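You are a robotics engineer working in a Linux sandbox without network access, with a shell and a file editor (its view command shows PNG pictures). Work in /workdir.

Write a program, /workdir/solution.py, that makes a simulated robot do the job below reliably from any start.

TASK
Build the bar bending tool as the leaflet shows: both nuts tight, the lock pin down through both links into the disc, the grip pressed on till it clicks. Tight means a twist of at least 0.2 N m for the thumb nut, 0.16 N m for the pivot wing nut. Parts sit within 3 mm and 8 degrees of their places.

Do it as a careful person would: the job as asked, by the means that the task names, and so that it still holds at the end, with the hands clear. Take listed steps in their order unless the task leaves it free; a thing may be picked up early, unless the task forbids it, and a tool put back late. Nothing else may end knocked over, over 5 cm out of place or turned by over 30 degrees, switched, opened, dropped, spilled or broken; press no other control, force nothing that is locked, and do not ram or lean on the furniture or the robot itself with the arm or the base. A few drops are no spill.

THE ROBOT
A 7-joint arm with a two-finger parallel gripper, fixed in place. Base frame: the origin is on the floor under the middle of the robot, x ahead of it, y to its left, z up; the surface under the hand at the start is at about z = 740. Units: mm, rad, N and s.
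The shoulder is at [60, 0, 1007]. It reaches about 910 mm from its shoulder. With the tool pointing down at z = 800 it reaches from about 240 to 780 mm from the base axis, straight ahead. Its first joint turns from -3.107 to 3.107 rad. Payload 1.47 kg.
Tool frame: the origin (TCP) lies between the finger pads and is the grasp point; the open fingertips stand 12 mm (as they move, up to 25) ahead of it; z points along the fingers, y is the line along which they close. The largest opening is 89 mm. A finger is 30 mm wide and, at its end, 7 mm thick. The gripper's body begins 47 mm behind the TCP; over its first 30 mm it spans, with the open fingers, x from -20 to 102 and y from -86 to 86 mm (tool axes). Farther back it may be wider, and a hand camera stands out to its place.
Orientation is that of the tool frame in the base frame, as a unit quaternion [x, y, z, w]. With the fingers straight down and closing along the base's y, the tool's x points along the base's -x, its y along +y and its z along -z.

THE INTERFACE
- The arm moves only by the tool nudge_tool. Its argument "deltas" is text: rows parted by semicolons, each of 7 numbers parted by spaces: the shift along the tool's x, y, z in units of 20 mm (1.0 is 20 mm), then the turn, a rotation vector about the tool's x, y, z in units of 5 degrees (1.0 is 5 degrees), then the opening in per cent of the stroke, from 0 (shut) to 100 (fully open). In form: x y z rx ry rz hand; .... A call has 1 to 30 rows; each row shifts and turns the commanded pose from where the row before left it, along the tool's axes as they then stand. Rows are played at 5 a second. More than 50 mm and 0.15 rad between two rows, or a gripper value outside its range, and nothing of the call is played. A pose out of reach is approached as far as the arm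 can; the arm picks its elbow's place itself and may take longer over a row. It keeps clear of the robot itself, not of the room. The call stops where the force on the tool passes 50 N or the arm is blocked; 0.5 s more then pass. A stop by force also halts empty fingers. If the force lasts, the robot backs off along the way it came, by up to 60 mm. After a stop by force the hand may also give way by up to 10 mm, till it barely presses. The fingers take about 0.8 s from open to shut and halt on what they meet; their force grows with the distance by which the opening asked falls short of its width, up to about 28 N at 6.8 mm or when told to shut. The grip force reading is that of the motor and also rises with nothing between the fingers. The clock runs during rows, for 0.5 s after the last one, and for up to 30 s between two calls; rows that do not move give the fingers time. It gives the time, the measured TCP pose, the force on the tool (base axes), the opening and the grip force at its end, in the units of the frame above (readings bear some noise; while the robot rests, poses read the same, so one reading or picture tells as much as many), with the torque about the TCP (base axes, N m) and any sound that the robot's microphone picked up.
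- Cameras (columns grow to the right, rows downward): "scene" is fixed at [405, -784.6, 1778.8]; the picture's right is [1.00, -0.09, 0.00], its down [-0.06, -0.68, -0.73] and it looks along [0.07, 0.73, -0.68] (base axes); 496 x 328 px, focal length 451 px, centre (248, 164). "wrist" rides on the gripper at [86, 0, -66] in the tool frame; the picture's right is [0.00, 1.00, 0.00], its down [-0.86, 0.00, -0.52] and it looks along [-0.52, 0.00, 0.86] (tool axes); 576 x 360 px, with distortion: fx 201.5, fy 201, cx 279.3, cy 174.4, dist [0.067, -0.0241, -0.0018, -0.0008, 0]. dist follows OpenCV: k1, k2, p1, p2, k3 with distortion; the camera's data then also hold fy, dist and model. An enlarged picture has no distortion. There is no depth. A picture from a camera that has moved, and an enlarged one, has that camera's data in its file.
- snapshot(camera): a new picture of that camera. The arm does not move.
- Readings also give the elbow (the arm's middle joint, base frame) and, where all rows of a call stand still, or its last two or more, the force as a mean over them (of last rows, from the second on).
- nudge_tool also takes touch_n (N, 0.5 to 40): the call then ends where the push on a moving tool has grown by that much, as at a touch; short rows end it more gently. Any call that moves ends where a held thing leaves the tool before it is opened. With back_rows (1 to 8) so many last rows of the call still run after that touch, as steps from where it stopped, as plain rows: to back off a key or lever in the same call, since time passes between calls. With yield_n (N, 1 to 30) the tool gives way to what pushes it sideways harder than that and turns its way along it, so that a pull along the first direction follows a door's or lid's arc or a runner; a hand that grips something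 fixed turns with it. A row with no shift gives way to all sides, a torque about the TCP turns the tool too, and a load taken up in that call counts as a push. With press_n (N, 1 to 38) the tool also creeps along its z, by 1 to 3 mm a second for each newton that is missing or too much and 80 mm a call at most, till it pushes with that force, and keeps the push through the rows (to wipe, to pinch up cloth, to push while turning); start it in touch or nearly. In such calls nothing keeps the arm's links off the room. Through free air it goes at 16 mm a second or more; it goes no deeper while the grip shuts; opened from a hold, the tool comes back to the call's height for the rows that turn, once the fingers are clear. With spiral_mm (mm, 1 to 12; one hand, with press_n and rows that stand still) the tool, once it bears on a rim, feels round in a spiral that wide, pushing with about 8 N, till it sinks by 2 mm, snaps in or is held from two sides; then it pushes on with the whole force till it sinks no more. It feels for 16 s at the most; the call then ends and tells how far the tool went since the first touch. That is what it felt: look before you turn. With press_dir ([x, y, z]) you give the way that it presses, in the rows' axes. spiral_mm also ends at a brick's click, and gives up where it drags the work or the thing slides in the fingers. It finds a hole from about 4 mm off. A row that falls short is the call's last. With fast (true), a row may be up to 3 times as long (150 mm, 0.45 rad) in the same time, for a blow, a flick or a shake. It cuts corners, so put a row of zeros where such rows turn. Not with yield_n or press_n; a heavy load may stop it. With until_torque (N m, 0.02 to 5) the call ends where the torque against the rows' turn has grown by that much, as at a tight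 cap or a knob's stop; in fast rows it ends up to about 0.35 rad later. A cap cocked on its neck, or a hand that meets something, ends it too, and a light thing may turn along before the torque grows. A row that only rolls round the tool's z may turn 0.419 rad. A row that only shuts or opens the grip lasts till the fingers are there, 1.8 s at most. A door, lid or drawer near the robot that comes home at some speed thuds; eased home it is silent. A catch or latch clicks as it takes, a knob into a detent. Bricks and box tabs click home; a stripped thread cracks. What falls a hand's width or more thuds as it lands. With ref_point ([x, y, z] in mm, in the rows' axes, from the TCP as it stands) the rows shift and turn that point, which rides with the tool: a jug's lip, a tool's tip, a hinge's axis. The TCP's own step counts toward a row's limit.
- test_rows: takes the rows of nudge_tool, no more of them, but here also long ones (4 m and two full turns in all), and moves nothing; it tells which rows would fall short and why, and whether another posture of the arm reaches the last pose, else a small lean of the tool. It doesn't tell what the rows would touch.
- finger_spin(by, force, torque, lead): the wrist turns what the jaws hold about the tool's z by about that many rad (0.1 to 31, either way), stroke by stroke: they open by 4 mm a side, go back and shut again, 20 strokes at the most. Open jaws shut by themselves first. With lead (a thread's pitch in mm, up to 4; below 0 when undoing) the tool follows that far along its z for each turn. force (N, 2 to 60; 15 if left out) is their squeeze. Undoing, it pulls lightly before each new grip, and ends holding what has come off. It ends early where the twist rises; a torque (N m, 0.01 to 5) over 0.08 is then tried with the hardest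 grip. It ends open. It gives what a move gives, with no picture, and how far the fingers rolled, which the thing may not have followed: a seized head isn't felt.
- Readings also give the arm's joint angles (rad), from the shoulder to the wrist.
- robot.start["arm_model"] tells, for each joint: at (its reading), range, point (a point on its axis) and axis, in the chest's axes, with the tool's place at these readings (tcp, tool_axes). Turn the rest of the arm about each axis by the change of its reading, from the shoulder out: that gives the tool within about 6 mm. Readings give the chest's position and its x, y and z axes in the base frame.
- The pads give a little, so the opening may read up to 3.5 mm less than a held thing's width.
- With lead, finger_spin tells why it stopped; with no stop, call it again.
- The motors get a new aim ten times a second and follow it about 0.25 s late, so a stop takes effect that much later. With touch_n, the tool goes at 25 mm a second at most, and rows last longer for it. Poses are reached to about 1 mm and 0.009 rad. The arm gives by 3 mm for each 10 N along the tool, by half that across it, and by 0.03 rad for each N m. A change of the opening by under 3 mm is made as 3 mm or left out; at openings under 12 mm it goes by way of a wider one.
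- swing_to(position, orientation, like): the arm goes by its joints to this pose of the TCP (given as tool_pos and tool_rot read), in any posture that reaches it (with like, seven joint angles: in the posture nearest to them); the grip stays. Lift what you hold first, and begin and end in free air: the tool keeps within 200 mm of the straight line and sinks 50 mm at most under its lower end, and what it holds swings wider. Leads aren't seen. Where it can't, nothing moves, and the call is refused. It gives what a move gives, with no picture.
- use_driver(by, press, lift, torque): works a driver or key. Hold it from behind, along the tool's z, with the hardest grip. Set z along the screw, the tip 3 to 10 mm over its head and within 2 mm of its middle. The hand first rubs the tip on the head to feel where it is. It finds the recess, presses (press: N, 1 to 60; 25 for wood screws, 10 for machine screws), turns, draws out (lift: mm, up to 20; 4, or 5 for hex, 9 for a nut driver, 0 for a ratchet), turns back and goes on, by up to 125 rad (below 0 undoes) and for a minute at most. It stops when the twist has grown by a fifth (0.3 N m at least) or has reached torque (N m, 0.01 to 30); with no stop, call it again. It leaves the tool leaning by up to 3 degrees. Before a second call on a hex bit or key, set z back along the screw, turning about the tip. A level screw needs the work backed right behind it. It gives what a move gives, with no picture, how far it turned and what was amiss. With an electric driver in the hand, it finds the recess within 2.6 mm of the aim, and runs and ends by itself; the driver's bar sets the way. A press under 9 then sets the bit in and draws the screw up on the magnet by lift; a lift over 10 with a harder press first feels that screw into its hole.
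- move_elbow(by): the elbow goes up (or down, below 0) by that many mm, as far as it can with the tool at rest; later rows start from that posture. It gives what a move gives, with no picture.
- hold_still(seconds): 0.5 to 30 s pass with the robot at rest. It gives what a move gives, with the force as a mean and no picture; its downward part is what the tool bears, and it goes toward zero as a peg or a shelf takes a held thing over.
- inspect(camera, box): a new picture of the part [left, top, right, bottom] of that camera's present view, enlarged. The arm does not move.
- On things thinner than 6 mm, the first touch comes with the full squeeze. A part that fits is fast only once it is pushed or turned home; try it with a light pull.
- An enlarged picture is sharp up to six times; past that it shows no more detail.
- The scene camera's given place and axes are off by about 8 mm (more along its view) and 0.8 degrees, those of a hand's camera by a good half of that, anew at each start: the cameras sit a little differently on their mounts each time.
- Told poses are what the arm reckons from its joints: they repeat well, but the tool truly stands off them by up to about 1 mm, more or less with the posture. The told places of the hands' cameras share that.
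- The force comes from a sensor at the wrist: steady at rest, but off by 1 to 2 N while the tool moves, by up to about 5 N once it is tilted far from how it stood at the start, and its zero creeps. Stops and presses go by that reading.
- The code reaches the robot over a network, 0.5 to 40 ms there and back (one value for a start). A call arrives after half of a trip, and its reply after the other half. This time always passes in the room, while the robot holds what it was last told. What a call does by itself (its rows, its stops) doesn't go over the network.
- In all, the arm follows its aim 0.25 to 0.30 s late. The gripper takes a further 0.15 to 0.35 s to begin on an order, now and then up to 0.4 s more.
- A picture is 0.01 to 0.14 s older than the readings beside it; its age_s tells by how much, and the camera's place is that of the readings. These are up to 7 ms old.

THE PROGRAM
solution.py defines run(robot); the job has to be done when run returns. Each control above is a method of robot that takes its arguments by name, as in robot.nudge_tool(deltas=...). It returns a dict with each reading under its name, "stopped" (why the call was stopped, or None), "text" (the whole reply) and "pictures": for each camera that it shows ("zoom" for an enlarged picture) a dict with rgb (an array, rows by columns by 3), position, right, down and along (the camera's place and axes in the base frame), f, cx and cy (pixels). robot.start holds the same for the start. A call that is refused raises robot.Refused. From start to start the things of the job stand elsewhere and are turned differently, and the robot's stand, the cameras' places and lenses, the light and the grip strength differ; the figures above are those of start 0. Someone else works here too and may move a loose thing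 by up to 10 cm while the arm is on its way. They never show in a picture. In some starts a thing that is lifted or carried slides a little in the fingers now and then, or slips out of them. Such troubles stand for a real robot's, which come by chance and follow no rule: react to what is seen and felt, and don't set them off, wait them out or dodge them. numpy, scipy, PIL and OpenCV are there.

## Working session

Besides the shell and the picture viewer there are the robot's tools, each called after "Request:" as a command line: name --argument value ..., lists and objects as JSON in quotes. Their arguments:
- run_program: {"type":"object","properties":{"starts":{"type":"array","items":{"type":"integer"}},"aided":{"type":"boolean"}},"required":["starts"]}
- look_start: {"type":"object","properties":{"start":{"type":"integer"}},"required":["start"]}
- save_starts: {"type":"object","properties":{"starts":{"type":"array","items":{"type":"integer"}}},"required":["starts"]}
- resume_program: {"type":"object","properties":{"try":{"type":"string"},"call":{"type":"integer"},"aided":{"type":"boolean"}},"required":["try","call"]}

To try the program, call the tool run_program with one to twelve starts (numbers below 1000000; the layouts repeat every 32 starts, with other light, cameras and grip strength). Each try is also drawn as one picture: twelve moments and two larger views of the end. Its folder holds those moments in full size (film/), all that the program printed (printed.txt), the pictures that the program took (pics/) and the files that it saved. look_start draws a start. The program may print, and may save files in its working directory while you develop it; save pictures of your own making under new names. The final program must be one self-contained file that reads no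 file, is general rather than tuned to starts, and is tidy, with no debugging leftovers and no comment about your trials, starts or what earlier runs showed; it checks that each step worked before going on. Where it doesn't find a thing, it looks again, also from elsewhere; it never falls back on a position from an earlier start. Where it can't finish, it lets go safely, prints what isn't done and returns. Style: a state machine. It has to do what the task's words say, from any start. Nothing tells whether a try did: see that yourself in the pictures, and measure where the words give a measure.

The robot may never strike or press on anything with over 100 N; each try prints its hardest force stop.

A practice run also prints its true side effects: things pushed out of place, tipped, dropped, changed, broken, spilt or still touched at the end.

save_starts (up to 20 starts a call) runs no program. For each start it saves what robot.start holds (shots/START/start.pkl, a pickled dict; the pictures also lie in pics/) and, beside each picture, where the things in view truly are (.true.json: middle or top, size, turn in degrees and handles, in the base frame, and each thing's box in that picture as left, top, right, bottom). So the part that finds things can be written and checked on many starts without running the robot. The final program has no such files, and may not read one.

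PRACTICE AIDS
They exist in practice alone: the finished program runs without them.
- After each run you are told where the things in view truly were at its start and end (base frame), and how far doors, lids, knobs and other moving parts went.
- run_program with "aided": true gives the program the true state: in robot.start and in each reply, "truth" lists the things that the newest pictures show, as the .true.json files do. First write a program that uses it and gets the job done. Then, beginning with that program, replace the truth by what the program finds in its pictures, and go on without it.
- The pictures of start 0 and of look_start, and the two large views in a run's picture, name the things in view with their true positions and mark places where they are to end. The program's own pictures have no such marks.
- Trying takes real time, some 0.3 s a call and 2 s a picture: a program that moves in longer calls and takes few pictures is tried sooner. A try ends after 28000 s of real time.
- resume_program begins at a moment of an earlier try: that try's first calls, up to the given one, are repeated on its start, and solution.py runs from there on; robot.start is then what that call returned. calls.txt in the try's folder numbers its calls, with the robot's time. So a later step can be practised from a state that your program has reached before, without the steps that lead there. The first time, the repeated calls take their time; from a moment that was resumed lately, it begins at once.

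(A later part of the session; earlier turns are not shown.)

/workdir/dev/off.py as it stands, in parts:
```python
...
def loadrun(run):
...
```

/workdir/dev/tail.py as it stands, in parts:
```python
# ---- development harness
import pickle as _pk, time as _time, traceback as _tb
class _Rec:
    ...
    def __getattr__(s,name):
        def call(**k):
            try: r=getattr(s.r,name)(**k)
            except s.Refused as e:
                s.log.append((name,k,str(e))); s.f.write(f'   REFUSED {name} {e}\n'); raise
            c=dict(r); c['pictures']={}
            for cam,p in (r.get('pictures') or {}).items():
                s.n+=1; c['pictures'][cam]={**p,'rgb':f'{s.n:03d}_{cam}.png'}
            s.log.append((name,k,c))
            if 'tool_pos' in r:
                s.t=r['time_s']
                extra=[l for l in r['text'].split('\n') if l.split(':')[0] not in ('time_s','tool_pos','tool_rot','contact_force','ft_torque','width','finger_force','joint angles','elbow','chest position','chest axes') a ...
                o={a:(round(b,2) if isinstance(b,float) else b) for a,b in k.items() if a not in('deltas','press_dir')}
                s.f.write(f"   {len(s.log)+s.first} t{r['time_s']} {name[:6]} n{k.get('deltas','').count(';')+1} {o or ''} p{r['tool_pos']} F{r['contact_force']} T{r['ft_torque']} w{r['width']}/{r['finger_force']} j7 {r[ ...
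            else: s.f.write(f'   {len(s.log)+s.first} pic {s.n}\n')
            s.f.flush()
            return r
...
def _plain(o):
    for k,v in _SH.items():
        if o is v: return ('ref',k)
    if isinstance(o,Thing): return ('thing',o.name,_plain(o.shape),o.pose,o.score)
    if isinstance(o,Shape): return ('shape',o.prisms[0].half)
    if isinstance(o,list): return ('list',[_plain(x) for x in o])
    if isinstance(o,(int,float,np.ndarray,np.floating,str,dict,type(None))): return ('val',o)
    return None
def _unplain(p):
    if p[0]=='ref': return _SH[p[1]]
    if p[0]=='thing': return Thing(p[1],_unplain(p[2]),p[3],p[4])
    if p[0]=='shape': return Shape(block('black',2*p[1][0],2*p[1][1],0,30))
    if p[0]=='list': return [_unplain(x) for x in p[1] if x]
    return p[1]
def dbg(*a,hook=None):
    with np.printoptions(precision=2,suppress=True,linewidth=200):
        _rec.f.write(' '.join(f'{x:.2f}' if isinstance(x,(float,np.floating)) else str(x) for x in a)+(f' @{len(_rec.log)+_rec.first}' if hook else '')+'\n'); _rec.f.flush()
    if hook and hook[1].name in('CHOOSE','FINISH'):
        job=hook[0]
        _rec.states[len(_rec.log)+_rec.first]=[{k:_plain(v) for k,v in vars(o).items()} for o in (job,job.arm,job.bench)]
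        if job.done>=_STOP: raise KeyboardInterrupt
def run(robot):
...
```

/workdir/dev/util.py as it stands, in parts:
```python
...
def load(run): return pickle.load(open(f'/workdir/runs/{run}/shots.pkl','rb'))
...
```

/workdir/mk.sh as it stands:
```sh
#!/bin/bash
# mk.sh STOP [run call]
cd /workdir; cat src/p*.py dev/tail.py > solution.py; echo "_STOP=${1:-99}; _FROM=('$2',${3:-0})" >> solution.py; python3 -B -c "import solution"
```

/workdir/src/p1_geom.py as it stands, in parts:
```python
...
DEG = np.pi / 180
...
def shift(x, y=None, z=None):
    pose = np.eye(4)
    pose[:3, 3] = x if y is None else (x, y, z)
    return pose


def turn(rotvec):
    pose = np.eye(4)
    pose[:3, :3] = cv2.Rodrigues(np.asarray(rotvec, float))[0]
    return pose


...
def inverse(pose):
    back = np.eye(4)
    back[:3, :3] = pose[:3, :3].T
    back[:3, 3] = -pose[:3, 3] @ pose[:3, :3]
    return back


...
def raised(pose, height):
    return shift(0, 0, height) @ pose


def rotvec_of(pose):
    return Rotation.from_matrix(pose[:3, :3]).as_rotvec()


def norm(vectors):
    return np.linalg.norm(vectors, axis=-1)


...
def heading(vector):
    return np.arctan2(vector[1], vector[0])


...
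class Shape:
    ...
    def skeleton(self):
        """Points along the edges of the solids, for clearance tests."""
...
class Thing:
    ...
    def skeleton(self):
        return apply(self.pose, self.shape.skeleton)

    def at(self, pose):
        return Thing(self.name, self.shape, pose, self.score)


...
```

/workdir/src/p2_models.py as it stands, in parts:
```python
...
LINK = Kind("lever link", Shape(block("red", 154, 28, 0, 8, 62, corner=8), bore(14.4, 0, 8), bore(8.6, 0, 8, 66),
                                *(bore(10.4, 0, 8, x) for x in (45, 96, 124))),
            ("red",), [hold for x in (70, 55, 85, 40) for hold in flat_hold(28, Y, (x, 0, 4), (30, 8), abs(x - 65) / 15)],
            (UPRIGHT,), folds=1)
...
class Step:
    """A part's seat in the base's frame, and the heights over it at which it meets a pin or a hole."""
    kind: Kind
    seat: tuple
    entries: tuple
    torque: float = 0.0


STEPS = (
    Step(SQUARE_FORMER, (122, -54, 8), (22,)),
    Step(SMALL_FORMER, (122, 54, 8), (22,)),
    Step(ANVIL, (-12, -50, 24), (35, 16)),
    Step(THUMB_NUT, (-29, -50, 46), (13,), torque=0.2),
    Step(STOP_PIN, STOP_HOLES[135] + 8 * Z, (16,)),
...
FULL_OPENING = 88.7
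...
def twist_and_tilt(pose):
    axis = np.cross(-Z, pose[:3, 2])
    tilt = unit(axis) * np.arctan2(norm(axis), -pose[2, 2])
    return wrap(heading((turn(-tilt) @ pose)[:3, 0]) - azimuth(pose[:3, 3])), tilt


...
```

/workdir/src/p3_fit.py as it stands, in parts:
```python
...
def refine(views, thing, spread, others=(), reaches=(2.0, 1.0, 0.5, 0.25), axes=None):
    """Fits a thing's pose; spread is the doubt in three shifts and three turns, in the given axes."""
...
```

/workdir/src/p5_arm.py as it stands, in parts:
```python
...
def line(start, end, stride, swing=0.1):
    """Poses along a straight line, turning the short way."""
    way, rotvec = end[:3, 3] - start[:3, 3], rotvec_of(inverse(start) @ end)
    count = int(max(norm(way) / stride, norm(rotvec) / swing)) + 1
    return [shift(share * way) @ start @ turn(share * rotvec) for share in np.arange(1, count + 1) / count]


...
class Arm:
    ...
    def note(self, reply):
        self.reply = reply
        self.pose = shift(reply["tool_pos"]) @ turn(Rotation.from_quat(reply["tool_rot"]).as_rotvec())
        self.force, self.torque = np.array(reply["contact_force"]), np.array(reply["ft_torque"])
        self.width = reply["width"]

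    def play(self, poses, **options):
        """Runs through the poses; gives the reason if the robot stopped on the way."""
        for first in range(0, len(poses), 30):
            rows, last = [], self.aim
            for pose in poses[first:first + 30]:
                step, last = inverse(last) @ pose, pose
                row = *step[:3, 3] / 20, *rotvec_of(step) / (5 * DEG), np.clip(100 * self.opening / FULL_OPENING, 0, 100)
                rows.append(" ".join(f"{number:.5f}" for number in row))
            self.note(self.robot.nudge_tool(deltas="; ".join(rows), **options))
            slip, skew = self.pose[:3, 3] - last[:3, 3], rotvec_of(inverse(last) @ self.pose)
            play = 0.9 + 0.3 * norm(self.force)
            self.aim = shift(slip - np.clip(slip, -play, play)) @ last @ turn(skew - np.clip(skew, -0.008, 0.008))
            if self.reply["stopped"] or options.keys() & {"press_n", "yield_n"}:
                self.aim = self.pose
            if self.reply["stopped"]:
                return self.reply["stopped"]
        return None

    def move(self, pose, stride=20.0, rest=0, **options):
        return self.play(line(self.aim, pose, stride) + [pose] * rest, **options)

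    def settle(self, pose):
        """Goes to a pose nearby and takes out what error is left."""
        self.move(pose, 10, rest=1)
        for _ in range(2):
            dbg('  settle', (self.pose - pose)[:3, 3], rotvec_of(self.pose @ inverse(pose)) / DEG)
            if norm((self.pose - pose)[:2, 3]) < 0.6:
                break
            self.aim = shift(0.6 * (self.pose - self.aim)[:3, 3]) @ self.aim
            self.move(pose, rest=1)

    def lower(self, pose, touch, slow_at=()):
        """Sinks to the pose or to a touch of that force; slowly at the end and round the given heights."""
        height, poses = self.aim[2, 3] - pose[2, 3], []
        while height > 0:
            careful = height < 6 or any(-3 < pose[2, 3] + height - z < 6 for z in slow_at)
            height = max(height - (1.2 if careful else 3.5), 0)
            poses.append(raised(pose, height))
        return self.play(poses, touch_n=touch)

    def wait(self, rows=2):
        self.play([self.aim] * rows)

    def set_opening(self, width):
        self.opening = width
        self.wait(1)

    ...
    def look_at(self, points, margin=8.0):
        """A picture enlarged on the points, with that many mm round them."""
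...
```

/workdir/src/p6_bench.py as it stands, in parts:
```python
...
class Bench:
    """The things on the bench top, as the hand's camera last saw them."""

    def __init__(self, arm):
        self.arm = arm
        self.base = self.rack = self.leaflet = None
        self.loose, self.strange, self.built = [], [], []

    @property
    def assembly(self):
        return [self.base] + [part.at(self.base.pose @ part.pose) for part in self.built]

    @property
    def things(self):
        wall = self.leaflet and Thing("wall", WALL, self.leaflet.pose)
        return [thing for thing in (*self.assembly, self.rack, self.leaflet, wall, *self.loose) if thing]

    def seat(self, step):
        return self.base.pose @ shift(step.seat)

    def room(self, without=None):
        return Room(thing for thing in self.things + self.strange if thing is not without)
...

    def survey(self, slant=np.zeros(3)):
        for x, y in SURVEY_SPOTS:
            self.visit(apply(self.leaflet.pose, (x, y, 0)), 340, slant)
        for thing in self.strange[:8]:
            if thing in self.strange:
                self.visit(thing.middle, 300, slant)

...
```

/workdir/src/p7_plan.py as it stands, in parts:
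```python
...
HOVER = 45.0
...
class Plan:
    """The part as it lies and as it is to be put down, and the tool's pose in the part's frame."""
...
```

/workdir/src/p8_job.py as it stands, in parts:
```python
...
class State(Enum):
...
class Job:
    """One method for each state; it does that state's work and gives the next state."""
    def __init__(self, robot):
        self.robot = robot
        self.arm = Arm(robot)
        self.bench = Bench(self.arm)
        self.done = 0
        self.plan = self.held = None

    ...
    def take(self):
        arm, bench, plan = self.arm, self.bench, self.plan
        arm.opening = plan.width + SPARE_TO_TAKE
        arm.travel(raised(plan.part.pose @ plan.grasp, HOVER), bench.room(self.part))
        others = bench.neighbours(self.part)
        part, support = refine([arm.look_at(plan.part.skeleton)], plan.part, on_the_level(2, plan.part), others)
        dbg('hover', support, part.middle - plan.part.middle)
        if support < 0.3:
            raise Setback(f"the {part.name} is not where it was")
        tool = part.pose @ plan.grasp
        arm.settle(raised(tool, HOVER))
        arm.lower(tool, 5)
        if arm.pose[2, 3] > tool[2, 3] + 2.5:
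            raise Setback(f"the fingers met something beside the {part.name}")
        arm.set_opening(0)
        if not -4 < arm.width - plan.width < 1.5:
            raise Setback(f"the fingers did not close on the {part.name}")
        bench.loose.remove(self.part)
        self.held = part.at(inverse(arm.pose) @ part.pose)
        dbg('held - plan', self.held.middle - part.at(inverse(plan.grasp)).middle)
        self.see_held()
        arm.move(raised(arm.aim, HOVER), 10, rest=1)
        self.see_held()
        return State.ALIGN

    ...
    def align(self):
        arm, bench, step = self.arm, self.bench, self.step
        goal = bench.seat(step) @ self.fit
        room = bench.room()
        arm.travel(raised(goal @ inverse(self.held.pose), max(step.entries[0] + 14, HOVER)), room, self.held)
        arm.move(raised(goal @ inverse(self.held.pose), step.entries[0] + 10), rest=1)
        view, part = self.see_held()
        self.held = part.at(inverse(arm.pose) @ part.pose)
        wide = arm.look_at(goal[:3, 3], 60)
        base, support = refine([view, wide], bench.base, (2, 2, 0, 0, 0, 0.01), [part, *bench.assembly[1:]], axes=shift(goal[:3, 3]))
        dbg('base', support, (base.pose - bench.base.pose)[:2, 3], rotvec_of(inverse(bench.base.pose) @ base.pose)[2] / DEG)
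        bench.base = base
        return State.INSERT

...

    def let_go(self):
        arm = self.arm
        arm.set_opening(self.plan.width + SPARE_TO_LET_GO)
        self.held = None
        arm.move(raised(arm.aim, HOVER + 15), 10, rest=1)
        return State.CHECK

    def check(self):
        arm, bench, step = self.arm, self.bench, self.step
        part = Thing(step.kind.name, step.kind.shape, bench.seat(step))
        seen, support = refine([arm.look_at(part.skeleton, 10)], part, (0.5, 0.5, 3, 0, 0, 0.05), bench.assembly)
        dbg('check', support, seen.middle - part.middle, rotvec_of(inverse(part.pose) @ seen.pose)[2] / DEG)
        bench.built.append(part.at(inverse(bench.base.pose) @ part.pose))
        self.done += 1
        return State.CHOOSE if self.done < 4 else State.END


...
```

View /workdir/tmp/a.png

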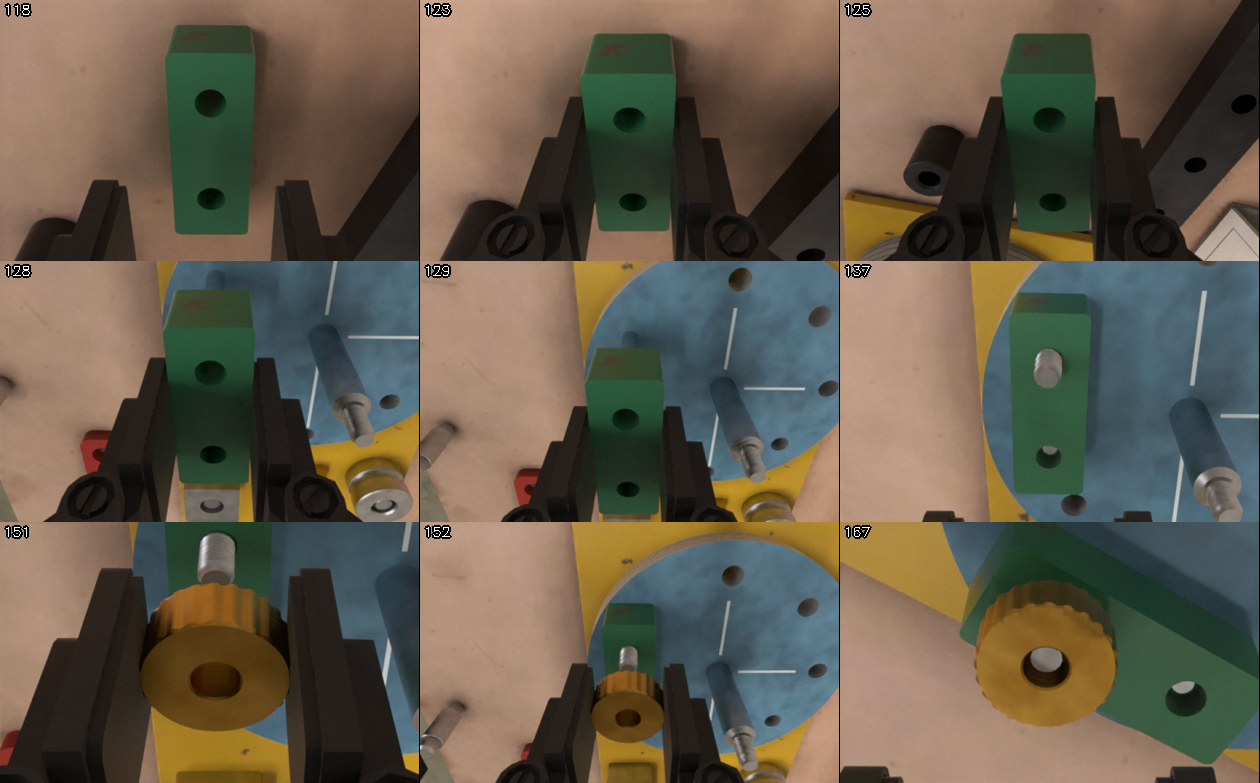

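```bash
cd /workdir && python3 - <<'EOF'
s=open('/workdir/src/p5_arm.py').read()
old=s[s.index("    def play("):s.index("    def move(")]
new='''    def play(self, poses, **options):
        """Runs through the poses; gives the reason if the robot stopped on the way."""
        for first in range(0, len(poses), 30):
            path, rows = [self.aim, *poses[first:first + 30]], []
            for last, pose in zip(path, path[1:]):
                step = inverse(last) @ pose
                row = *step[:3, 3] / 20, *rotvec_of(step) / (5 * DEG), np.clip(100 * self.opening / FULL_OPENING, 0, 100)
                rows.append(" ".join(f"{number:.5f}" for number in row))
            self.note(self.robot.nudge_tool(deltas="; ".join(rows), **options))
            self.aim = path[-1]
            if self.reply["stopped"]:
                passed = [pose for a, b in zip(path, path[1:]) for pose in line(a, b, 0.3, 0.005)]
                self.aim = min(passed, key=lambda pose: norm(((pose - self.pose) * (50, 50, 50, 1)).ravel()))
            self.reckon()
            if self.reply["stopped"]:
                return self.reply["stopped"]
        return None

    def reckon(self):
        """Draws the aim toward the measured pose: a little within the arm's play, and wholly beyond it."""
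        give = self.pose[:3, :3] @ (self.force @ self.pose[:3, :3] * (0.15, 0.15, 0.3))
        slip, skew = (self.pose - self.aim)[:3, 3] - give, rotvec_of(inverse(self.aim) @ self.pose)
        self.aim = shift(slip * np.where(abs(slip) > 1.7, 1, 0.2)) @ self.aim @ turn(skew * np.where(abs(skew) > 0.02, 1, 0.2))

'''
s=s.replace(old,new)
old=s[s.index("    def settle("):s.index("    def lower(")]
s=s.replace(old,'''    def roll(self, angle, swing, **options):
        count = int(abs(angle) / swing) + 1
        return self.play([self.aim @ turn(angle * k / count * Z) for k in range(1, count + 1)], **options)

''')
open('/workdir/src/p5_arm.py','w').write(s)

s=open('/workdir/src/p2_models.py').read()
s=s.replace('''    torque: float = 0.0

''','''    torque: float = 0.0

    @property
    def on_lever(self):
        return self.seat[1] == 0

''')
open('/workdir/src/p2_models.py','w').write(s)

s=open('/workdir/src/p6_bench.py').read()
s=s.replace("self.loose, self.strange, self.built = [], [], []","self.loose, self.strange = [], []\n        self.built, self.lever = 0, 0.0")
s=s.replace("[part.at(self.base.pose @ part.pose) for part in self.built]","[Thing(step.kind.name, step.kind.shape, self.seat(step)) for step in STEPS[:self.built]]")
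s=s.replace("return self.base.pose @ shift(step.seat)","return self.base.pose @ turn(step.on_lever * self.lever * Z) @ shift(step.seat)")
s=s.replace('''    def survey(''','''    def refit(self, views, near, held=()):
        """Brings the poses of the base and of its lever up to date; gives how well the views bear them out."""
        base, support = refine(views, self.base, (2, 2, 0, 0, 0, 0.005), [*held, *self.assembly[1:]], axes=shift(near))
        dbg('base', support, (base.pose - self.base.pose)[:2, 3], rotvec_of(inverse(self.base.pose) @ base.pose)[2] / DEG)
        self.base, parts = base, self.assembly
        for link in [part for part in parts if part.shape is LINK.shape][-1:]:
            others = [*held, *(part for part in parts if part is not link)]
            seen, fit = refine(views, link, (0.2, 0.2, 0, 0, 0, 0.05), others, (4, 2, 1, 0.5, 0.25), link.pose)
            self.lever = heading((inverse(base.pose) @ seen.pose)[:, 0])
            dbg('lever', fit, self.lever / DEG)
            support = min(support, fit)
        return support

    def survey(''')
open('/workdir/src/p6_bench.py','w').write(s)

s=open('/workdir/src/p8_job.py').read()
s=s.replace("        arm.settle(raised(tool, HOVER))\n","")
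s=s.replace("        self.done = 0\n","")
s=s.replace('''    @property
    def step(self):''','''    @property
    def done(self):
        return self.bench.built

    @property
    def step(self):''')
old=s[s.index("        wide = arm.look_at(goal"):s.index("    def let_go")]
new='''        bench.refit([view, arm.look_at(goal[:3, 3], 70)], goal[:3, 3], [part])
        return State.INSERT

    def insert(self):
        arm, bench, step = self.arm, self.bench, self.step
        tool = bench.seat(step) @ self.fit @ inverse(self.held.pose)
        arm.move(raised(tool, step.entries[0] + 4), 10)
        enough = step.entries[0] - 0.5 if step.torque else 1.2
        for _ in range(8):
            before = arm.pose[2, 3]
            stopped = arm.lower(raised(tool, -1.5), 8, [tool[2, 3] + entry for entry in step.entries])
            dbg('insert', bool(stopped), (arm.pose - tool)[:3, 3])
            if arm.pose[2, 3] - tool[2, 3] < enough:
                break
            if before - arm.pose[2, 3] < 1:
                arm.play([arm.aim] * 3, press_n=12, spiral_mm=3, press_dir=list(-arm.aim[2, :3]))
                arm.aim = arm.pose
                dbg('spiral', (arm.pose - tool)[:3, 3])
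                if before - arm.pose[2, 3] < 2:
                    break
        return State.TIGHTEN if step.torque else State.LET_GO

    def tighten(self):
        arm, step = self.arm, self.step
        seat = self.bench.seat(step) @ inverse(self.held.pose)
        stroke = np.pi if step.kind.folds else 5.0
        for k in range(30):
            left = arm.pose[2, 3] - seat[2, 3]
            dbg('nut', left)
            if arm.roll(min(2.6 + twist_and_tilt(arm.aim)[0], 5), 0.35 if left > 3 else 0.1, press_n=4, until_torque=0.06):
                for _ in range(20):
                    arm.roll(0.02, 0.1)
                    if abs(arm.torque[2]) > 1.4 * step.torque:
                        return State.LET_GO
            arm.set_opening(2 * step.kind.shape.skeleton[:, 0].max() + 9)
            arm.roll(-stroke, 0.4)
            arm.set_opening(0)
        return State.LET_GO

'''
s=s.replace(old,new)
s=s.replace('''        bench.built.append(part.at(inverse(bench.base.pose) @ part.pose))
        self.done += 1
        return State.CHOOSE if self.done < 4 else State.END''','''        bench.built += 1
        return State.CHOOSE if self.done < len(STEPS) else State.END''')
open('/workdir/src/p8_job.py','w').write(s)
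import pickle
st=pickle.load(open('/workdir/runs/012_start3/states.pkl','rb'))
for k,v in st.items():
    v[2]['built']=v[0].pop('done')
pickle.dump(st,open('/workdir/runs/012_start3/states.pkl','wb'))
s=open('/workdir/dev/tail.py').read()
s=s.replace("""{' | '.join(extra)}\\n".replace(""","""{' | '.join(l for l in extra if not l.startswith('mean force'))}\\n".replace(": the force on the tool changed by as much as was asked"," TOUCH").replace("; the commanded pose now lies on the row's line, as far along as the tool got","").replace(""")
open('/workdir/dev/tail.py','w').write(s)
EOF
./mk.sh 10 012_start3 137
```

```text
(no output)
```

Request:
resume_program --try "012_start3" --call 137 --aided true

```text
start 3: the program ran to its end; ended at 738 s after 565 calls; force stops 0; side effects: none; picture: runs/013_start3/film.png
truly, at the start (base frame, mm): bender base middle [452.0, 42.0, 783.0], turned -88.0 degrees; anvil block middle [456.0, 303.0, 751.0], turned 108.0 degrees; plain stop pin middle [544.0, 433.0, 771.0], turned -93.0 degrees; plain stop pin middle [542.0, 394.0, 771.0], turned -93.0 degrees; stop roller middle [416.0, 231.0, 753.0], turned -176.0 degrees; stop roller middle [380.0, 463.0, 753.0], turned 53.0 degrees; lever link middle [329.0, -371.0, 744.0], turned -158.0 degrees; lever link middle [329.0, -78.0, 744.0], turned -89.0 degrees; large former middle [721.0, 307.0, 752.0], turned -59.0 degrees; shouldered pin middle [713.0, 425.0, 760.0], turned 43.0 degrees; shouldered pin middle [498.0, 491.0, 760.0], turned -65.0 degrees; shouldered pin middle [273.0, 37.0, 760.0], turned 12.0 degrees; pressure roller middle [275.0, 308.0, 752.0], turned -122.0 degrees; lever handle middle [397.0, -229.0, 771.0], turned 41.0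 degrees; thrust washer middle [327.0, 446.0, 744.0], turned 106.0 degrees; lock pin middle [436.0, 431.0, 747.0], turned -173.0 degrees
truly, at the end (base frame, mm): bender base middle [452.0, 42.0, 783.0], turned -88.0 degrees; anvil block middle [399.0, 105.0, 775.0], turned 91.0 degrees; stop roller middle [416.0, 231.0, 753.0], turned -176.0 degrees; stop roller middle [380.0, 463.0, 753.0], turned 53.0 degrees; lever link middle [329.0, -371.0, 744.0], turned -158.0 degrees; lever link middle [329.0, -78.0, 744.0], turned -89.0 degrees; large former middle [721.0, 307.0, 752.0], turned -59.0 degrees; shouldered pin middle [713.0, 425.0, 760.0], turned 43.0 degrees; shouldered pin middle [498.0, 491.0, 760.0], turned -65.0 degrees; shouldered pin middle [273.0, 37.0, 760.0], turned 12.0 degrees; pressure roller middle [275.0, 308.0, 752.0], turned -122.0 degrees; lever handle middle [397.0, -229.0, 771.0], turned 41.0 degrees; thrust washer middle [327.0, 446.0, 744.0], turned 106.0 degrees; lock pin middle [436.0, 431.0, 748.0], turned -173.0 degrees; small former middle [508.0, -25.0, 760.0], turned -59.0 degrees; thumb nut middle [398.0, 121.0, 795.0], turned 162.0 degrees
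^^
  File "solution.py", line 922, in travel
    raise Setback(f"the hand did not get to its place ({stopped or 'out of reach'})")
<run_path>.Setback: the hand did not get to its place (out of reach)
```

```bash
cd /workdir; sed -n '/== INSERT 3/,$p' runs/013_start3/trace.txt | cut -c1-260 > tmp/o; head -14 tmp/o; grep -E -A1 '^nut' tmp/o | grep -v -- '^--' | paste - - | sed -n '2,30p' | sed 's/nudge_//; s/{.*}//; s/stopped in//' | cut -c1-140 | head -14; grep -A12 '== LET_GO' tmp/o | cut -c1-200; tail -1 tmp/o
```

```text
== INSERT 3 thumb nut @151
   152 t192.7 nudge_ n1  p[398.4,122.0,831.8] F[-0.1,-0.4,-0.7] T[0.08,-0.02,0.0] w27.3/27.8 j7 -1.304 
   153 t194.9 nudge_ n12 {touch_n: 8} p[398.2,121.1,821.3] F[0.7,0.2,-0.7] T[0.0,0.1,-0.01] w27.3/28.4 j7 -1.297 stopped in row 9 TOUCH
insert True [-0.38 -0.41  6.77]
== TIGHTEN 3 thumb nut @153
nut 6.77
   154 t199.5 nudge_ n12 {press_n: 4,until_torque: 0.06} p[398.3,121.6,820.4] F[-0.7,-1.1,2.9] T[0.11,0.06,0.02] w27.3/27.3 j7 2.539 
   155 t200.6 nudge_ n1  p[398.1,121.6,818.8] F[0.1,-0.3,0.0] T[0.06,0.03,0.0] w34.9/0.0 j7 2.534 
   156 t203.8 nudge_ n13  p[398.4,122.0,818.7] F[0.3,-0.1,-0.4] T[0.04,0.05,0.01] w34.9/0.0 j7 -2.424 
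   157 t205.0 nudge_ n1  p[398.1,121.4,818.7] F[-0.1,-0.7,-0.2] T[0.03,0.03,-0.02] w27.3/27.9 j7 -2.423 
nut 4.17
   158 t210.9 nudge_ n15 {press_n: 4,until_torque: 0.06} p[398.3,121.1,817.7] F[-0.7,-1.0,2.8] T[0.11,0.05,0.03] w27.3/27.3 j7 2.55 
   159 t212.1 nudge_ n1  p[398.0,121.1,816.6] F[0.3,-0.5,-0.2] T[0.1,0.05,0.0] w35.3/0.1 j7 2.552 
   160 t215.3 nudge_ n13  p[398.0,121.2,816.9] F[0.2,-0.3,-0.3] T[0.06,0.03,0.0] w35.3/0.1 j7 -2.414 
nut 4.17	   158 t210.9  n15  p[398.3,121.1,817.7] F[-0.7,-1.0,2.8] T[0.11,0.05,0.03] w27.3/27.3 j7 2.55 
nut 2.37	   162 t226.2  n30  p[398.1,121.1,816.3] F[-2.2,-1.0,5.7] T[0.07,0.08,0.02] w26.5/28.0 j7 0.51 
nut 0.57	   167 t247.6  n30  p[398.7,121.2,814.5] F[1.6,-2.2,2.6] T[-0.01,0.12,0.02] w27.3/28.0 j7 0.524 
nut -1.63	   172 t269.6  n30  p[398.7,121.1,812.2] F[0.2,-2.3,5.3] T[0.14,-0.05,0.02] w26.5/27.9 j7 0.579 
nut -3.23	   177 t282.6  n30  p[398.1,121.8,811.2] F[0.1,0.7,-0.2] T[-0.03,0.0,-0.03] w27.3/27.8 j7 -2.028  row 5: the torque grew by the am
nut -3.23	   201 t306.1  n4  p[398.5,121.8,811.3] F[0.8,-0.9,0.4] T[0.14,0.02,-0.03] w26.9/27.8 j7 -2.779  row 4: the torque grew by the amo
nut -3.33	   225 t327.3  n4  p[398.3,121.2,811.1] F[-0.5,-0.1,5.1] T[0.03,0.05,0.03] w27.3/27.9 j7 -2.717 
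nut -3.53	   229 t332.9  n4  p[398.0,121.1,811.1] F[0.5,-0.4,0.3] T[0.04,0.02,-0.01] w26.5/28.4 j7 -2.957  row 2: the torque grew by the amo
nut -3.33	   253 t353.7  n4  p[398.0,121.3,811.2] F[0.1,-0.3,0.4] T[0.14,0.03,-0.02] w26.5/28.1 j7 -2.852  row 4: the torque grew by the amo
nut -3.13	   277 t374.1  n4  p[397.7,120.7,811.4] F[0.9,-0.9,0.2] T[0.06,0.03,-0.04] w26.9/27.5 j7 -2.777  row 4: the torque grew by the amo
nut -3.23	   301 t394.6  n4  p[397.8,120.8,811.3] F[0.7,0.4,0.5] T[-0.01,0.0,0.02] w27.3/27.8 j7 -2.772  row 4: the torque grew by the amoun
nut -3.03	   325 t415.0  n4  p[397.9,120.7,811.5] F[1.2,-0.6,2.8] T[0.14,0.07,-0.02] w27.3/28.0 j7 -2.723 
nut -3.43	   329 t419.6  n4  p[397.6,119.8,811.1] F[1.2,-0.5,-0.2] T[0.06,0.03,-0.01] w27.3/28.1 j7 -3.002  row 3: the torque grew by the am
nut -3.23	   353 t439.5  n4  p[397.5,119.9,811.3] F[1.2,0.0,-0.2] T[0.09,0.06,0.0] w26.9/27.7 j7 -2.964  row 3: the torque grew by the amoun
== LET_GO 3 thumb nut @696
   697 t733.2 nudge_ n1  p[396.5,119.0,811.0] F[0.1,-0.5,0.2] T[0.07,0.0,-0.02] w31.9/0.1 j7 -3.063 
   698 t735.4 nudge_ n8  p[396.3,119.0,871.2] F[0.1,-0.7,-0.2] T[0.12,0.0,-0.02] w31.9/0.2 j7 -3.047 
== CHECK 3 thumb nut @698
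   699 pic 8
check 0.69 [-0.4   0.19 -0.26] 0.00
== CHOOSE 4 plain stop pin @699
   700 t736.4 nudge_ n23  p[398.7,128.7,874.9] F[-0.1,-0.5,-0.4] T[0.09,-0.01,-0.01] w0.0/21.1 j7 -3.06 out of reach,approached as far as the arm can: row 2 (row 2: joint 2,7 at its end (1 is at the s
   701 t737.3 move_e n1 {by: 150} p[398.7,128.8,875.0] F[0.0,-0.6,-0.2] T[0.11,0.0,-0.02] w0.0/21.6 j7 -3.06 out of reach,approached as far as the arm can: row 1
   702 t738.0 nudge_ n27  p[398.7,130.1,876.0] F[-0.1,-0.5,-0.4] T[0.09,-0.03,-0.02] w0.0/21.9 j7 -3.061 out of reach,approached as far as the arm can: row 1 (row 1: joint 2,7 at its end (1 is at the 
Traceback (most recent call last):
  File "solution.py", line 1412, in run
    job.run(State.CHOOSE)
real 892.58 cpu 2.01 pics 8
```

```bash
cd /workdir && grep -E '^   (17[6-9]|18[0-9]|19[0-9]|20[0-3]) ' runs/013_start3/trace.txt | sed 's/nudge_//; s/p\[.*\] F/F/' | cut -c1-330 | awk 'NR<4 || NR%2==0'; python3 - <<'EOF'
exec(open('/workdir/dev/off.py').read())
st,log,pics=loadrun('013_start3')
print(log[20][2]["joints allow a turn about the tool's z of"], log[20][2]['joint angles'])
EOF
```

```text
   176 t280.3  n1  F[-0.7,-0.5,2.7] T[0.02,0.04,0.0] w27.3/27.9 j7 -2.405 
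   177 t282.6  n30 {press_n: 4,until_torque: 0.06} F[0.1,0.7,-0.2] T[-0.03,0.0,-0.03] w27.3/27.8 j7 -2.028 stopped in row 5: the torque grew by the amount asked; the commanded pose is now the measured one
   178 t283.4  n1  F[0.2,-0.3,-0.3] T[0.08,0.02,0.01] w27.3/27.6 j7 -2.012 
   179 t284.1  n1  F[-1.2,-0.8,2.9] T[0.15,0.0,0.03] w27.3/27.6 j7 -1.99 
   181 t285.7  n1  F[-1.3,-0.7,4.0] T[0.01,0.08,0.02] w27.3/27.6 j7 -1.953 
   183 t287.2  n1  F[0.0,0.1,1.7] T[-0.04,0.06,0.01] w27.3/28.3 j7 -1.909 
   185 t288.7  n1  F[0.6,-0.5,-0.1] T[0.07,0.09,0.02] w27.3/27.8 j7 -1.873 
   187 t290.3  n1  F[0.8,0.0,0.2] T[0.09,0.04,0.02] w27.3/28.1 j7 -1.829 
   189 t291.8  n1  F[1.4,0.1,-0.1] T[0.08,0.1,0.03] w27.3/27.6 j7 -1.791 
   191 t293.3  n1  F[1.9,0.6,0.0] T[0.09,0.01,0.03] w27.3/28.1 j7 -1.752 
   193 t294.9  n1  F[0.3,-0.6,-0.6] T[0.1,0.07,0.01] w27.3/28.1 j7 -1.71 
   195 t296.4  n1  F[0.6,-0.1,-0.3] T[0.07,0.03,0.01] w27.3/28.0 j7 -1.672 
   197 t297.9  n1  F[0.4,-0.5,-0.1] T[0.09,0.04,0.02] w27.3/27.5 j7 -1.628 
   199 t303.3  n13  F[0.2,-0.5,-0.3] T[0.09,0.04,0.0] w35.3/0.0 j7 -3.06 out of reach,approached as far as the arm can: row 7 (row 7: joint 7 at its end (1 is at the shoulder); short by 0.0 mm and 0.297 rad)
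   201 t306.1  n4 {press_n: 4,until_torque: 0.06} F[0.8,-0.9,0.4] T[0.14,0.02,-0.03] w26.9/27.8 j7 -2.779 stopped in row 4: the torque grew by the amount asked; the commanded pose is now the measured one
   203 t307.6  n1  F[0.4,-0.2,-0.2] T[0.04,0.04,0.02] w26.9/27.8 j7 -2.745 
[0.524, -5.585] [-0.054, -0.096, 0.405, 2.628, 0.066, 0.604, 2.55]
```

```bash
cd /workdir && grep -E '^   (16[1-9]|17[0-5]) ' runs/013_start3/trace.txt | sed 's/nudge_//; s/{.*}/PU/' | cut -c1-200; grep -c -i -E 'sound|crack|click|heard' runs/013_start3/trace.txt;  python3 - <<'EOF'
exec(open('/workdir/dev/off.py').read())
st,log,pics=loadrun('013_start3')
print(set(k for _,_,r in log for k in r))
print(max(abs(r['ft_torque'][2]) for _,_,r in log if 'ft_torque' in r))
print([ (i+138,r['joint angles'][6],r['ft_torque'][2]) for i,(_,_,r) in enumerate(log) if 'ft_torque' in r and 201<=i+138<232])
EOF
```

```text
   161 t216.4  n1  p[398.1,121.3,816.9] F[0.6,0.1,-0.2] T[0.05,0.08,0.0] w26.9/28.4 j7 -2.403 
   162 t226.2  n30 PU p[398.1,121.1,816.3] F[-2.2,-1.0,5.7] T[0.07,0.08,0.02] w26.5/28.0 j7 0.51 
   163 t231.0  n21 PU p[398.2,121.4,815.9] F[-0.9,0.0,3.1] T[0.04,0.08,0.03] w26.5/27.2 j7 2.56 
   164 t232.5  n1  p[398.2,121.3,814.9] F[0.6,-0.5,-0.2] T[0.09,0.09,0.0] w34.4/0.1 j7 2.562 
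   165 t235.6  n13  p[397.5,121.3,815.1] F[0.4,-0.6,-0.2] T[0.1,0.07,0.0] w34.4/0.0 j7 -2.409 
   166 t237.0  n1  p[397.6,121.4,815.1] F[0.4,-0.3,-0.2] T[0.07,0.07,0.0] w27.3/28.1 j7 -2.407 
   167 t247.6  n30 PU p[398.7,121.2,814.5] F[1.6,-2.2,2.6] T[-0.01,0.12,0.02] w27.3/28.0 j7 0.524 
   168 t252.3  n21 PU p[398.0,120.8,814.2] F[-1.4,-2.5,4.1] T[0.07,0.07,0.02] w27.3/28.1 j7 2.567 
   169 t253.9  n1  p[397.9,120.8,814.2] F[0.3,-0.5,-0.3] T[0.08,0.06,-0.01] w35.3/0.1 j7 2.566 
   170 t257.1  n13  p[398.1,122.0,812.9] F[0.2,-0.1,-0.5] T[0.04,0.04,-0.01] w35.3/0.0 j7 -2.405 
   171 t258.2  n1  p[397.8,121.7,812.9] F[-0.4,-2.0,-0.1] T[-0.01,0.05,-0.01] w26.5/27.6 j7 -2.403 
   172 t269.6  n30 PU p[398.7,121.1,812.2] F[0.2,-2.3,5.3] T[0.14,-0.05,0.02] w26.5/27.9 j7 0.579 
   173 t274.2  n20 PU p[397.9,120.8,811.7] F[-1.2,-2.2,4.0] T[0.02,0.04,0.02] w26.5/28.2 j7 2.566 
   174 t275.8  n1  p[397.8,120.8,811.6] F[0.0,-0.2,-0.1] T[0.04,0.01,0.0] w35.7/0.1 j7 2.564 
   175 t278.9  n13  p[397.6,121.4,810.5] F[0.3,-0.1,-0.4] T[0.02,0.08,0.0] w35.7/0.0 j7 -2.405 
0
{'stopped in row 2', '4.20 times; it has an f, cx and cy of its own', 'ft_torque', 'stopped', 'stopped in row 5', 'tool_rot', 'contact_force', '5.97 times; it has an f, cx and cy of its own', 'width', 'joint angles', 'stopped in row 9', 'chest position', '1.98 times; it has an f, cx and cy of its own', '5.96 times; it has an f, cx and cy of its own', 'mean force', 'chest axes', 'elbow', 'time_s', '1.78 times; it has an f, cx and cy of its own', 'pictures', 'finger_force', 'tool_pos', '5.91 times; it has an f, cx and cy of its own', 'stopped in row 3', 'text', 'out of reach, approached as far as the arm can', 'truth', "joints allow a turn about the tool's z of", 'stopped in row 4'}
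0.15
[(201, -2.779, -0.03), (202, -2.763, 0.01), (203, -2.745, 0.02), (204, -2.724, 0.01), (205, -2.704, 0.02), (206, -2.686, 0.02), (207, -2.665, 0.01), (208, -2.639, 0.02), (209, -2.621, 0.02), (210, -2.604, 0.01), (211, -2.583, 0.02), (212, -2.562, 0.03), (213, -2.545, 0.02), (214, -2.52, 0.02), (215, -2.503, 0.01), (216, -2.482, 0.03), (217, -2.466, 0.02), (218, -2.443, 0.01), (219, -2.423, 0.02), (220, -2.405, 0.02), (221, -2.384, 0.01), (222, -2.384, 0.0), (223, -3.065, -0.02), (224, -3.065, 0.0), (225, -2.717, 0.03), (226, -2.717, -0.01), (227, -3.063, 0.02), (228, -3.065, -0.01), (229, -2.957, -0.01), (230, -2.939, 0.03), (231, -2.923, 0.02)]
```

```bash
cd /workdir && python3 - <<'EOF'
s=open('/workdir/dev/tail.py').read()
s=s.replace("    if isinstance(o,list): return ('list'","    if isinstance(o,Plan): return ('plan',{k:_plain(v) for k,v in vars(o).items()})\n    if isinstance(o,list): return ('list'")
s=s.replace("    if p[0]=='list':","    if p[0]=='plan': return Plan(**{k:_unplain(v) for k,v in p[1].items()})\n    if p[0]=='list':")
s=s.replace("if hook and hook[1].name in('CHOOSE','FINISH'):","if hook:")
s=s.replace("for o in (job,job.arm,job.bench)]\n","for o in (job,job.arm,job.bench)]+[hook[1].name]\n")
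s=s.replace("        if job.done>=_STOP: raise KeyboardInterrupt","        if job.done>=_STOP or _os.path.exists('/workdir/STOP'): raise KeyboardInterrupt")
s=s.replace("job.run(State.CHOOSE)","job.run(State[saved[3]])").replace("import pickle as _pk,","import os as _os, pickle as _pk,")
open('/workdir/dev/tail.py','w').write(s)
s=open('/workdir/mk.sh').read()
s=s.replace("cat src/p*.py dev/tail.py","cat src/p*.py $X dev/tail.py")
open('/workdir/mk.sh','w').write(s)
EOF
cat > dev/x1.py <<'EOF'
def _ins(self):
    arm, bench, step = self.arm, self.bench, self.step
    tool = bench.seat(step) @ self.fit @ inverse(self.held.pose)
    def height(guess):
        part = Thing(step.kind.name, step.kind.shape, bench.seat(step))
        v=arm.look_at(part.skeleton, 18)
        seen, s = max((refine([v], part.at(raised(part.pose,h)), (0.2, 0.2, 3, 0, 0, 0), bench.assembly) for h in (0,3,6,9,12)),key=lambda f:f[1])
        dbg('H',guess,s,seen.middle-part.middle,'tool',arm.pose[2,3]-tool[2,3])
    arm.move(raised(tool, 15), 10,rest=1)
    arm.play([raised(tool,h) for h in np.arange(14.6,4,-.4)],touch_n=3); arm.wait(2); height('touch')
    arm.play([arm.aim]*4,press_n=4); arm.aim=arm.pose; height('press')
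    arm.set_opening(35); height('released')
    total=0
    for k in range(12):
        arm.roll(-2.5-arm.reply['joint angles'][6],.4); arm.set_opening(0)
        j=arm.reply['joint angles'][6]
        st=arm.roll(5,.25,until_torque=.14); total+=arm.reply['joint angles'][6]-j
        if st:
            for _ in range(12):
                arm.roll(.03,.1)
                if abs(arm.torque[2])>.3: break
        arm.set_opening(35); height(total)
        arm.move(raised(arm.aim,-1))
        if st: break
    return State.END
Job.insert=_ins
EOF
X=dev/x1.py ./mk.sh 10 012_start3 137
```

```text
(no output)
```

Request:
resume_program --try "012_start3" --call 137

```text
start 3: the program ran to its end; ended at 176 s after 0 calls; force stops 0; side effects: none; picture: runs/014_start3/film.png
truly, at the start (base frame, mm): bender base middle [452.0, 42.0, 783.0], turned -88.0 degrees; anvil block middle [456.0, 303.0, 751.0], turned 108.0 degrees; plain stop pin middle [544.0, 433.0, 771.0], turned -93.0 degrees; plain stop pin middle [542.0, 394.0, 771.0], turned -93.0 degrees; stop roller middle [416.0, 231.0, 753.0], turned -176.0 degrees; stop roller middle [380.0, 463.0, 753.0], turned 53.0 degrees; lever link middle [329.0, -371.0, 744.0], turned -158.0 degrees; lever link middle [329.0, -78.0, 744.0], turned -89.0 degrees; large former middle [721.0, 307.0, 752.0], turned -59.0 degrees; shouldered pin middle [713.0, 425.0, 760.0], turned 43.0 degrees; shouldered pin middle [498.0, 491.0, 760.0], turned -65.0 degrees; shouldered pin middle [273.0, 37.0, 760.0], turned 12.0 degrees; pressure roller middle [275.0, 308.0, 752.0], turned -122.0 degrees; lever handle middle [397.0, -229.0, 771.0], turned 41.0 degrees; thrust washer middle [327.0, 446.0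, 744.0], turned 106.0 degrees; lock pin middle [436.0, 431.0, 747.0], turned -173.0 degrees
truly, at the end (base frame, mm): bender base middle [452.0, 42.0, 783.0], turned -88.0 degrees; anvil block middle [399.0, 104.0, 775.0], turned 91.0 degrees; stop roller middle [416.0, 231.0, 753.0], turned -176.0 degrees; lever link middle [329.0, -371.0, 744.0], turned -158.0 degrees; lever link middle [329.0, -78.0, 744.0], turned -89.0 degrees; large former middle [721.0, 307.0, 752.0], turned -59.0 degrees; shouldered pin middle [273.0, 37.0, 760.0], turned 12.0 degrees; pressure roller middle [275.0, 308.0, 752.0], turned -122.0 degrees; lever handle middle [397.0, -229.0, 771.0], turned 41.0 degrees; small former middle [508.0, -25.0, 760.0], turned -59.0 degrees; square former middle [401.0, -29.0, 760.0], turned -88.0 degrees; pivot wing nut middle [610.0, -353.0, 751.0], turned -143.0 degrees; rubber grip middle [552.0, -146.0, 754.0], turned -130.0 degrees; bending tool leaflet middle [687.0, 30.0, 873.0], turned -88.0 degrees; pin stand middle [539.0, 334.0, 749.0], turned -93.0 degrees
Traceback (most recent call last):
  File "solution.py", line 1440, in run
    job.run(State[saved[3]])
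                  ~~~~~^^^
IndexError: list index out of range
```

```bash
cd /workdir; sed -n '/== INSERT 3/,$p' runs/014_start3/trace.txt | grep -v ' pic ' | sed 's/nudge_//' | cut -c1-200 > tmp/o; head -9 tmp/o; tail -n +10 tmp/o | grep -E '^H|until' | cut -c1-150; tail -16 tmp/o | sed 's/p\[.*\] F/F/'
```

```text
(no output)
```

```bash
cd /workdir && wc -l src/*.py | tr '\n' ' '; python3 - <<'EOF'
import pickle
st=pickle.load(open('/workdir/runs/012_start3/states.pkl','rb'))
for k,v in st.items(): v.append('CHOOSE')
pickle.dump(st,open('/workdir/runs/012_start3/states.pkl','wb'))
EOF
```

```text
  262 src/p1_geom.py   215 src/p2_models.py   134 src/p3_fit.py   162 src/p4_see.py   183 src/p5_arm.py   143 src/p6_bench.py    89 src/p7_plan.py   162 src/p8_job.py  1350 total 
```

Request:
resume_program --try "012_start3" --call 137

```text
start 3: the program ran to its end; ended at 299 s after 72 calls; force stops 0; side effects: none; picture: runs/015_start3/film.png
truly, at the start (base frame, mm): bender base middle [452.0, 42.0, 783.0], turned -88.0 degrees; anvil block middle [456.0, 303.0, 751.0], turned 108.0 degrees; plain stop pin middle [544.0, 433.0, 771.0], turned -93.0 degrees; plain stop pin middle [542.0, 394.0, 771.0], turned -93.0 degrees; stop roller middle [416.0, 231.0, 753.0], turned -176.0 degrees; stop roller middle [380.0, 463.0, 753.0], turned 53.0 degrees; lever link middle [329.0, -371.0, 744.0], turned -158.0 degrees; lever link middle [329.0, -78.0, 744.0], turned -89.0 degrees; large former middle [721.0, 307.0, 752.0], turned -59.0 degrees; shouldered pin middle [713.0, 425.0, 760.0], turned 43.0 degrees; shouldered pin middle [498.0, 491.0, 760.0], turned -65.0 degrees; shouldered pin middle [273.0, 37.0, 760.0], turned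 12.0 degrees; pressure roller middle [275.0, 308.0, 752.0], turned -122.0 degrees; lever handle middle [397.0, -229.0, 771.0], turned 41.0 degrees; thrust washer middle [327.0, 446.0, 744.0], turned 106.0 degrees; lock pin middle [436.0, 431.0, 747.0], turned -173.0 degrees
truly, at the end (base frame, mm): bender base middle [452.0, 42.0, 783.0], turned -88.0 degrees; anvil block middle [399.0, 104.0, 775.0], turned 91.0 degrees; stop roller middle [416.0, 231.0, 753.0], turned -176.0 degrees; lever link middle [329.0, -371.0, 744.0], turned -158.0 degrees; lever link middle [329.0, -78.0, 744.0], turned -89.0 degrees; large former middle [721.0, 307.0, 752.0], turned -59.0 degrees; shouldered pin middle [713.0, 425.0, 760.0], turned 43.0 degrees; shouldered pin middle [273.0, 37.0, 760.0], turned 12.0 degrees; pressure roller middle [275.0, 308.0, 752.0], turned -122.0 degrees; lever handle middle [397.0, -229.0, 771.0], turned 41.0 degrees; thrust washer middle [327.0, 446.0, 744.0], turned 106.0 degrees; small former middle [508.0, -25.0, 760.0], turned -59.0 degrees; square former middle [401.0, -29.0, 760.0], turned -88.0 degrees; thumb nut middle [399.0, 121.0, 794.0], turned 134.0 degrees; pivot wing nut middle [610.0, -353.0, 751.0], turned -143.0 degrees; rubber grip middle [552.0, -146.0, 754.0], turned -130.0 degrees
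```

```bash
cd /workdir; sed -n '/== INSERT 3/,$p' runs/015_start3/trace.txt | grep -v ' pic ' | sed 's/nudge_//' | cut -c1-200 > tmp/o; head -9 tmp/o; tail -n +10 tmp/o | grep -E '^H|until' | cut -c1-150; tail -16 tmp/o | sed 's/p\[.*\] F/F/'
```

```text
== INSERT 3 thumb nut @151
   152 t192.9  n2  p[398.6,122.4,830.2] F[-0.1,-0.7,-0.9] T[0.13,-0.01,0.0] w27.3/28.0 j7 -1.295 
   153 t195.9  n27 {touch_n: 3} p[399.2,121.6,826.0] F[0.0,0.0,-0.9] T[0.02,0.01,0.0] w27.3/28.2 j7 -1.293 stopped in row 12 TOUCH
   154 t196.9  n2  p[399.2,121.6,826.1] F[0.1,0.0,-0.9] T[0.01,0.03,0.0] w27.3/27.9 j7 -1.293 
H touch 0.63 [ 0.2  -0.   11.59] tool 11.60
   156 t198.3  n4 {press_n: 4} p[398.6,121.3,821.5] F[-0.9,-0.9,2.1] T[0.09,0.07,-0.01] w27.3/28.2 j7 -1.292 
H press 0.70 [-0.14 -0.02  7.42] tool 7.00
   158 t199.6  n1  p[398.4,121.2,820.4] F[0.0,-0.2,-0.2] T[0.05,0.02,0.0] w34.9/0.1 j7 -1.29 
H released 0.74 [-0.1  -0.03  7.51] tool 5.90
   162 t207.8  n21 {until_torque: 0.14} p[398.8,121.6,818.6] F[1.2,0.3,-3.1] T[0.06,-0.04,-0.03] w26.9/28.1 j7 2.471 
H 4.96 0.68 [-0.15  0.12  6.33] tool 4.90
   168 t220.5  n21 {until_torque: 0.14} p[398.5,121.3,818.3] F[1.7,0.3,-3.2] T[0.06,0.0,-0.04] w27.3/27.7 j7 2.501 
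H 9.91 0.70 [-0.11  0.12  5.41] tool 4.30
   174 t233.2  n21 {until_torque: 0.14} p[398.8,121.6,816.9] F[1.9,0.2,-2.9] T[0.04,0.03,-0.03] w26.9/27.7 j7 2.484 
H 14.86 0.70 [-0.09  0.12  4.29] tool 3.20
   180 t245.8  n21 {until_torque: 0.14} p[398.8,122.0,816.2] F[1.9,0.4,-3.3] T[0.02,0.01,-0.03] w27.3/28.5 j7 2.515 
H 19.82 0.66 [-0.1   0.11  3.34] tool 2.40
   186 t258.9  n21 {until_torque: 0.14} p[399.0,122.0,815.2] F[1.4,0.1,-0.6] T[0.09,0.03,-0.03] w26.9/27.8 j7 2.506 
H 24.80 0.72 [-0.05  0.08  2.58] tool 1.40
   192 t271.8  n21 {until_torque: 0.14} p[398.7,121.4,813.9] F[1.6,0.2,-3.1] T[0.09,0.0,-0.03] w27.3/28.1 j7 2.494 
H 29.75 0.71 [-0.09  0.07  1.34] tool 0.70
   198 t284.4  n21 {until_torque: 0.14} p[398.7,121.5,813.1] F[1.9,0.4,-3.4] T[0.06,0.03,-0.03] w27.3/28.2 j7 2.512 
H 34.74 0.68 [-0.1   0.1   0.49] tool -0.30
   204 t294.9  n21 {until_torque: 0.14} p[399.2,121.6,812.7] F[1.6,-0.1,-0.4] T[-0.05,-0.01,-0.29] w26.5/28.4 j7 0.326 stopped in row 14: the torque g
H 37.53 0.68 [-0.03  0.03  0.65] tool -1.80
   195 t274.4  n1  F[0.2,-0.1,-0.1] T[0.02,0.04,-0.01] w34.9/0.1 j7 2.494 
   196 t277.5  n13  F[0.4,-0.5,-0.3] T[0.09,0.06,-0.01] w34.9/0.0 j7 -2.475 
   197 t278.7  n1  F[0.3,0.2,-0.2] T[0.08,0.06,0.02] w27.3/28.1 j7 -2.473 
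   198 t284.4  n21 {until_torque: 0.14} F[1.9,0.4,-3.4] T[0.06,0.03,-0.03] w27.3/28.2 j7 2.512 
   199 t286.3  n1  F[0.2,-0.3,-0.2] T[0.07,0.03,0.0] w35.3/0.1 j7 2.508 
H 34.74 0.68 [-0.1   0.1   0.49] tool -0.30
   201 t287.2  n1  F[0.0,-0.4,0.0] T[0.07,0.0,0.0] w35.3/0.1 j7 2.512 
   202 t290.3  n13  F[0.2,-0.1,0.0] T[0.04,0.03,-0.01] w35.3/0.1 j7 -2.47 
   203 t291.7  n1  F[0.5,-0.2,0.2] T[0.07,0.06,0.01] w26.9/27.9 j7 -2.47 
   204 t294.9  n21 {until_torque: 0.14} F[1.6,-0.1,-0.4] T[-0.05,-0.01,-0.29] w26.5/28.4 j7 0.326 stopped in row 14: the torque grew by the amount asked; the commanded pose is now
   205 t295.7  n1  F[0.6,-1.1,0.0] T[0.07,0.02,0.28] w26.5/28.2 j7 0.333 
   206 t296.4  n1  F[0.4,-0.8,-0.2] T[0.14,0.03,0.36] w26.5/27.8 j7 0.363 
   207 t297.6  n1  F[0.1,-0.5,-0.2] T[0.09,0.01,-0.01] w35.7/0.1 j7 0.372 
H 37.53 0.68 [-0.03  0.03  0.65] tool -1.80
   209 t298.5  n1  F[0.4,-0.4,-0.3] T[0.07,0.07,0.0] w35.7/0.0 j7 0.372 
real 154.22 cpu 1.53 pics 18
```

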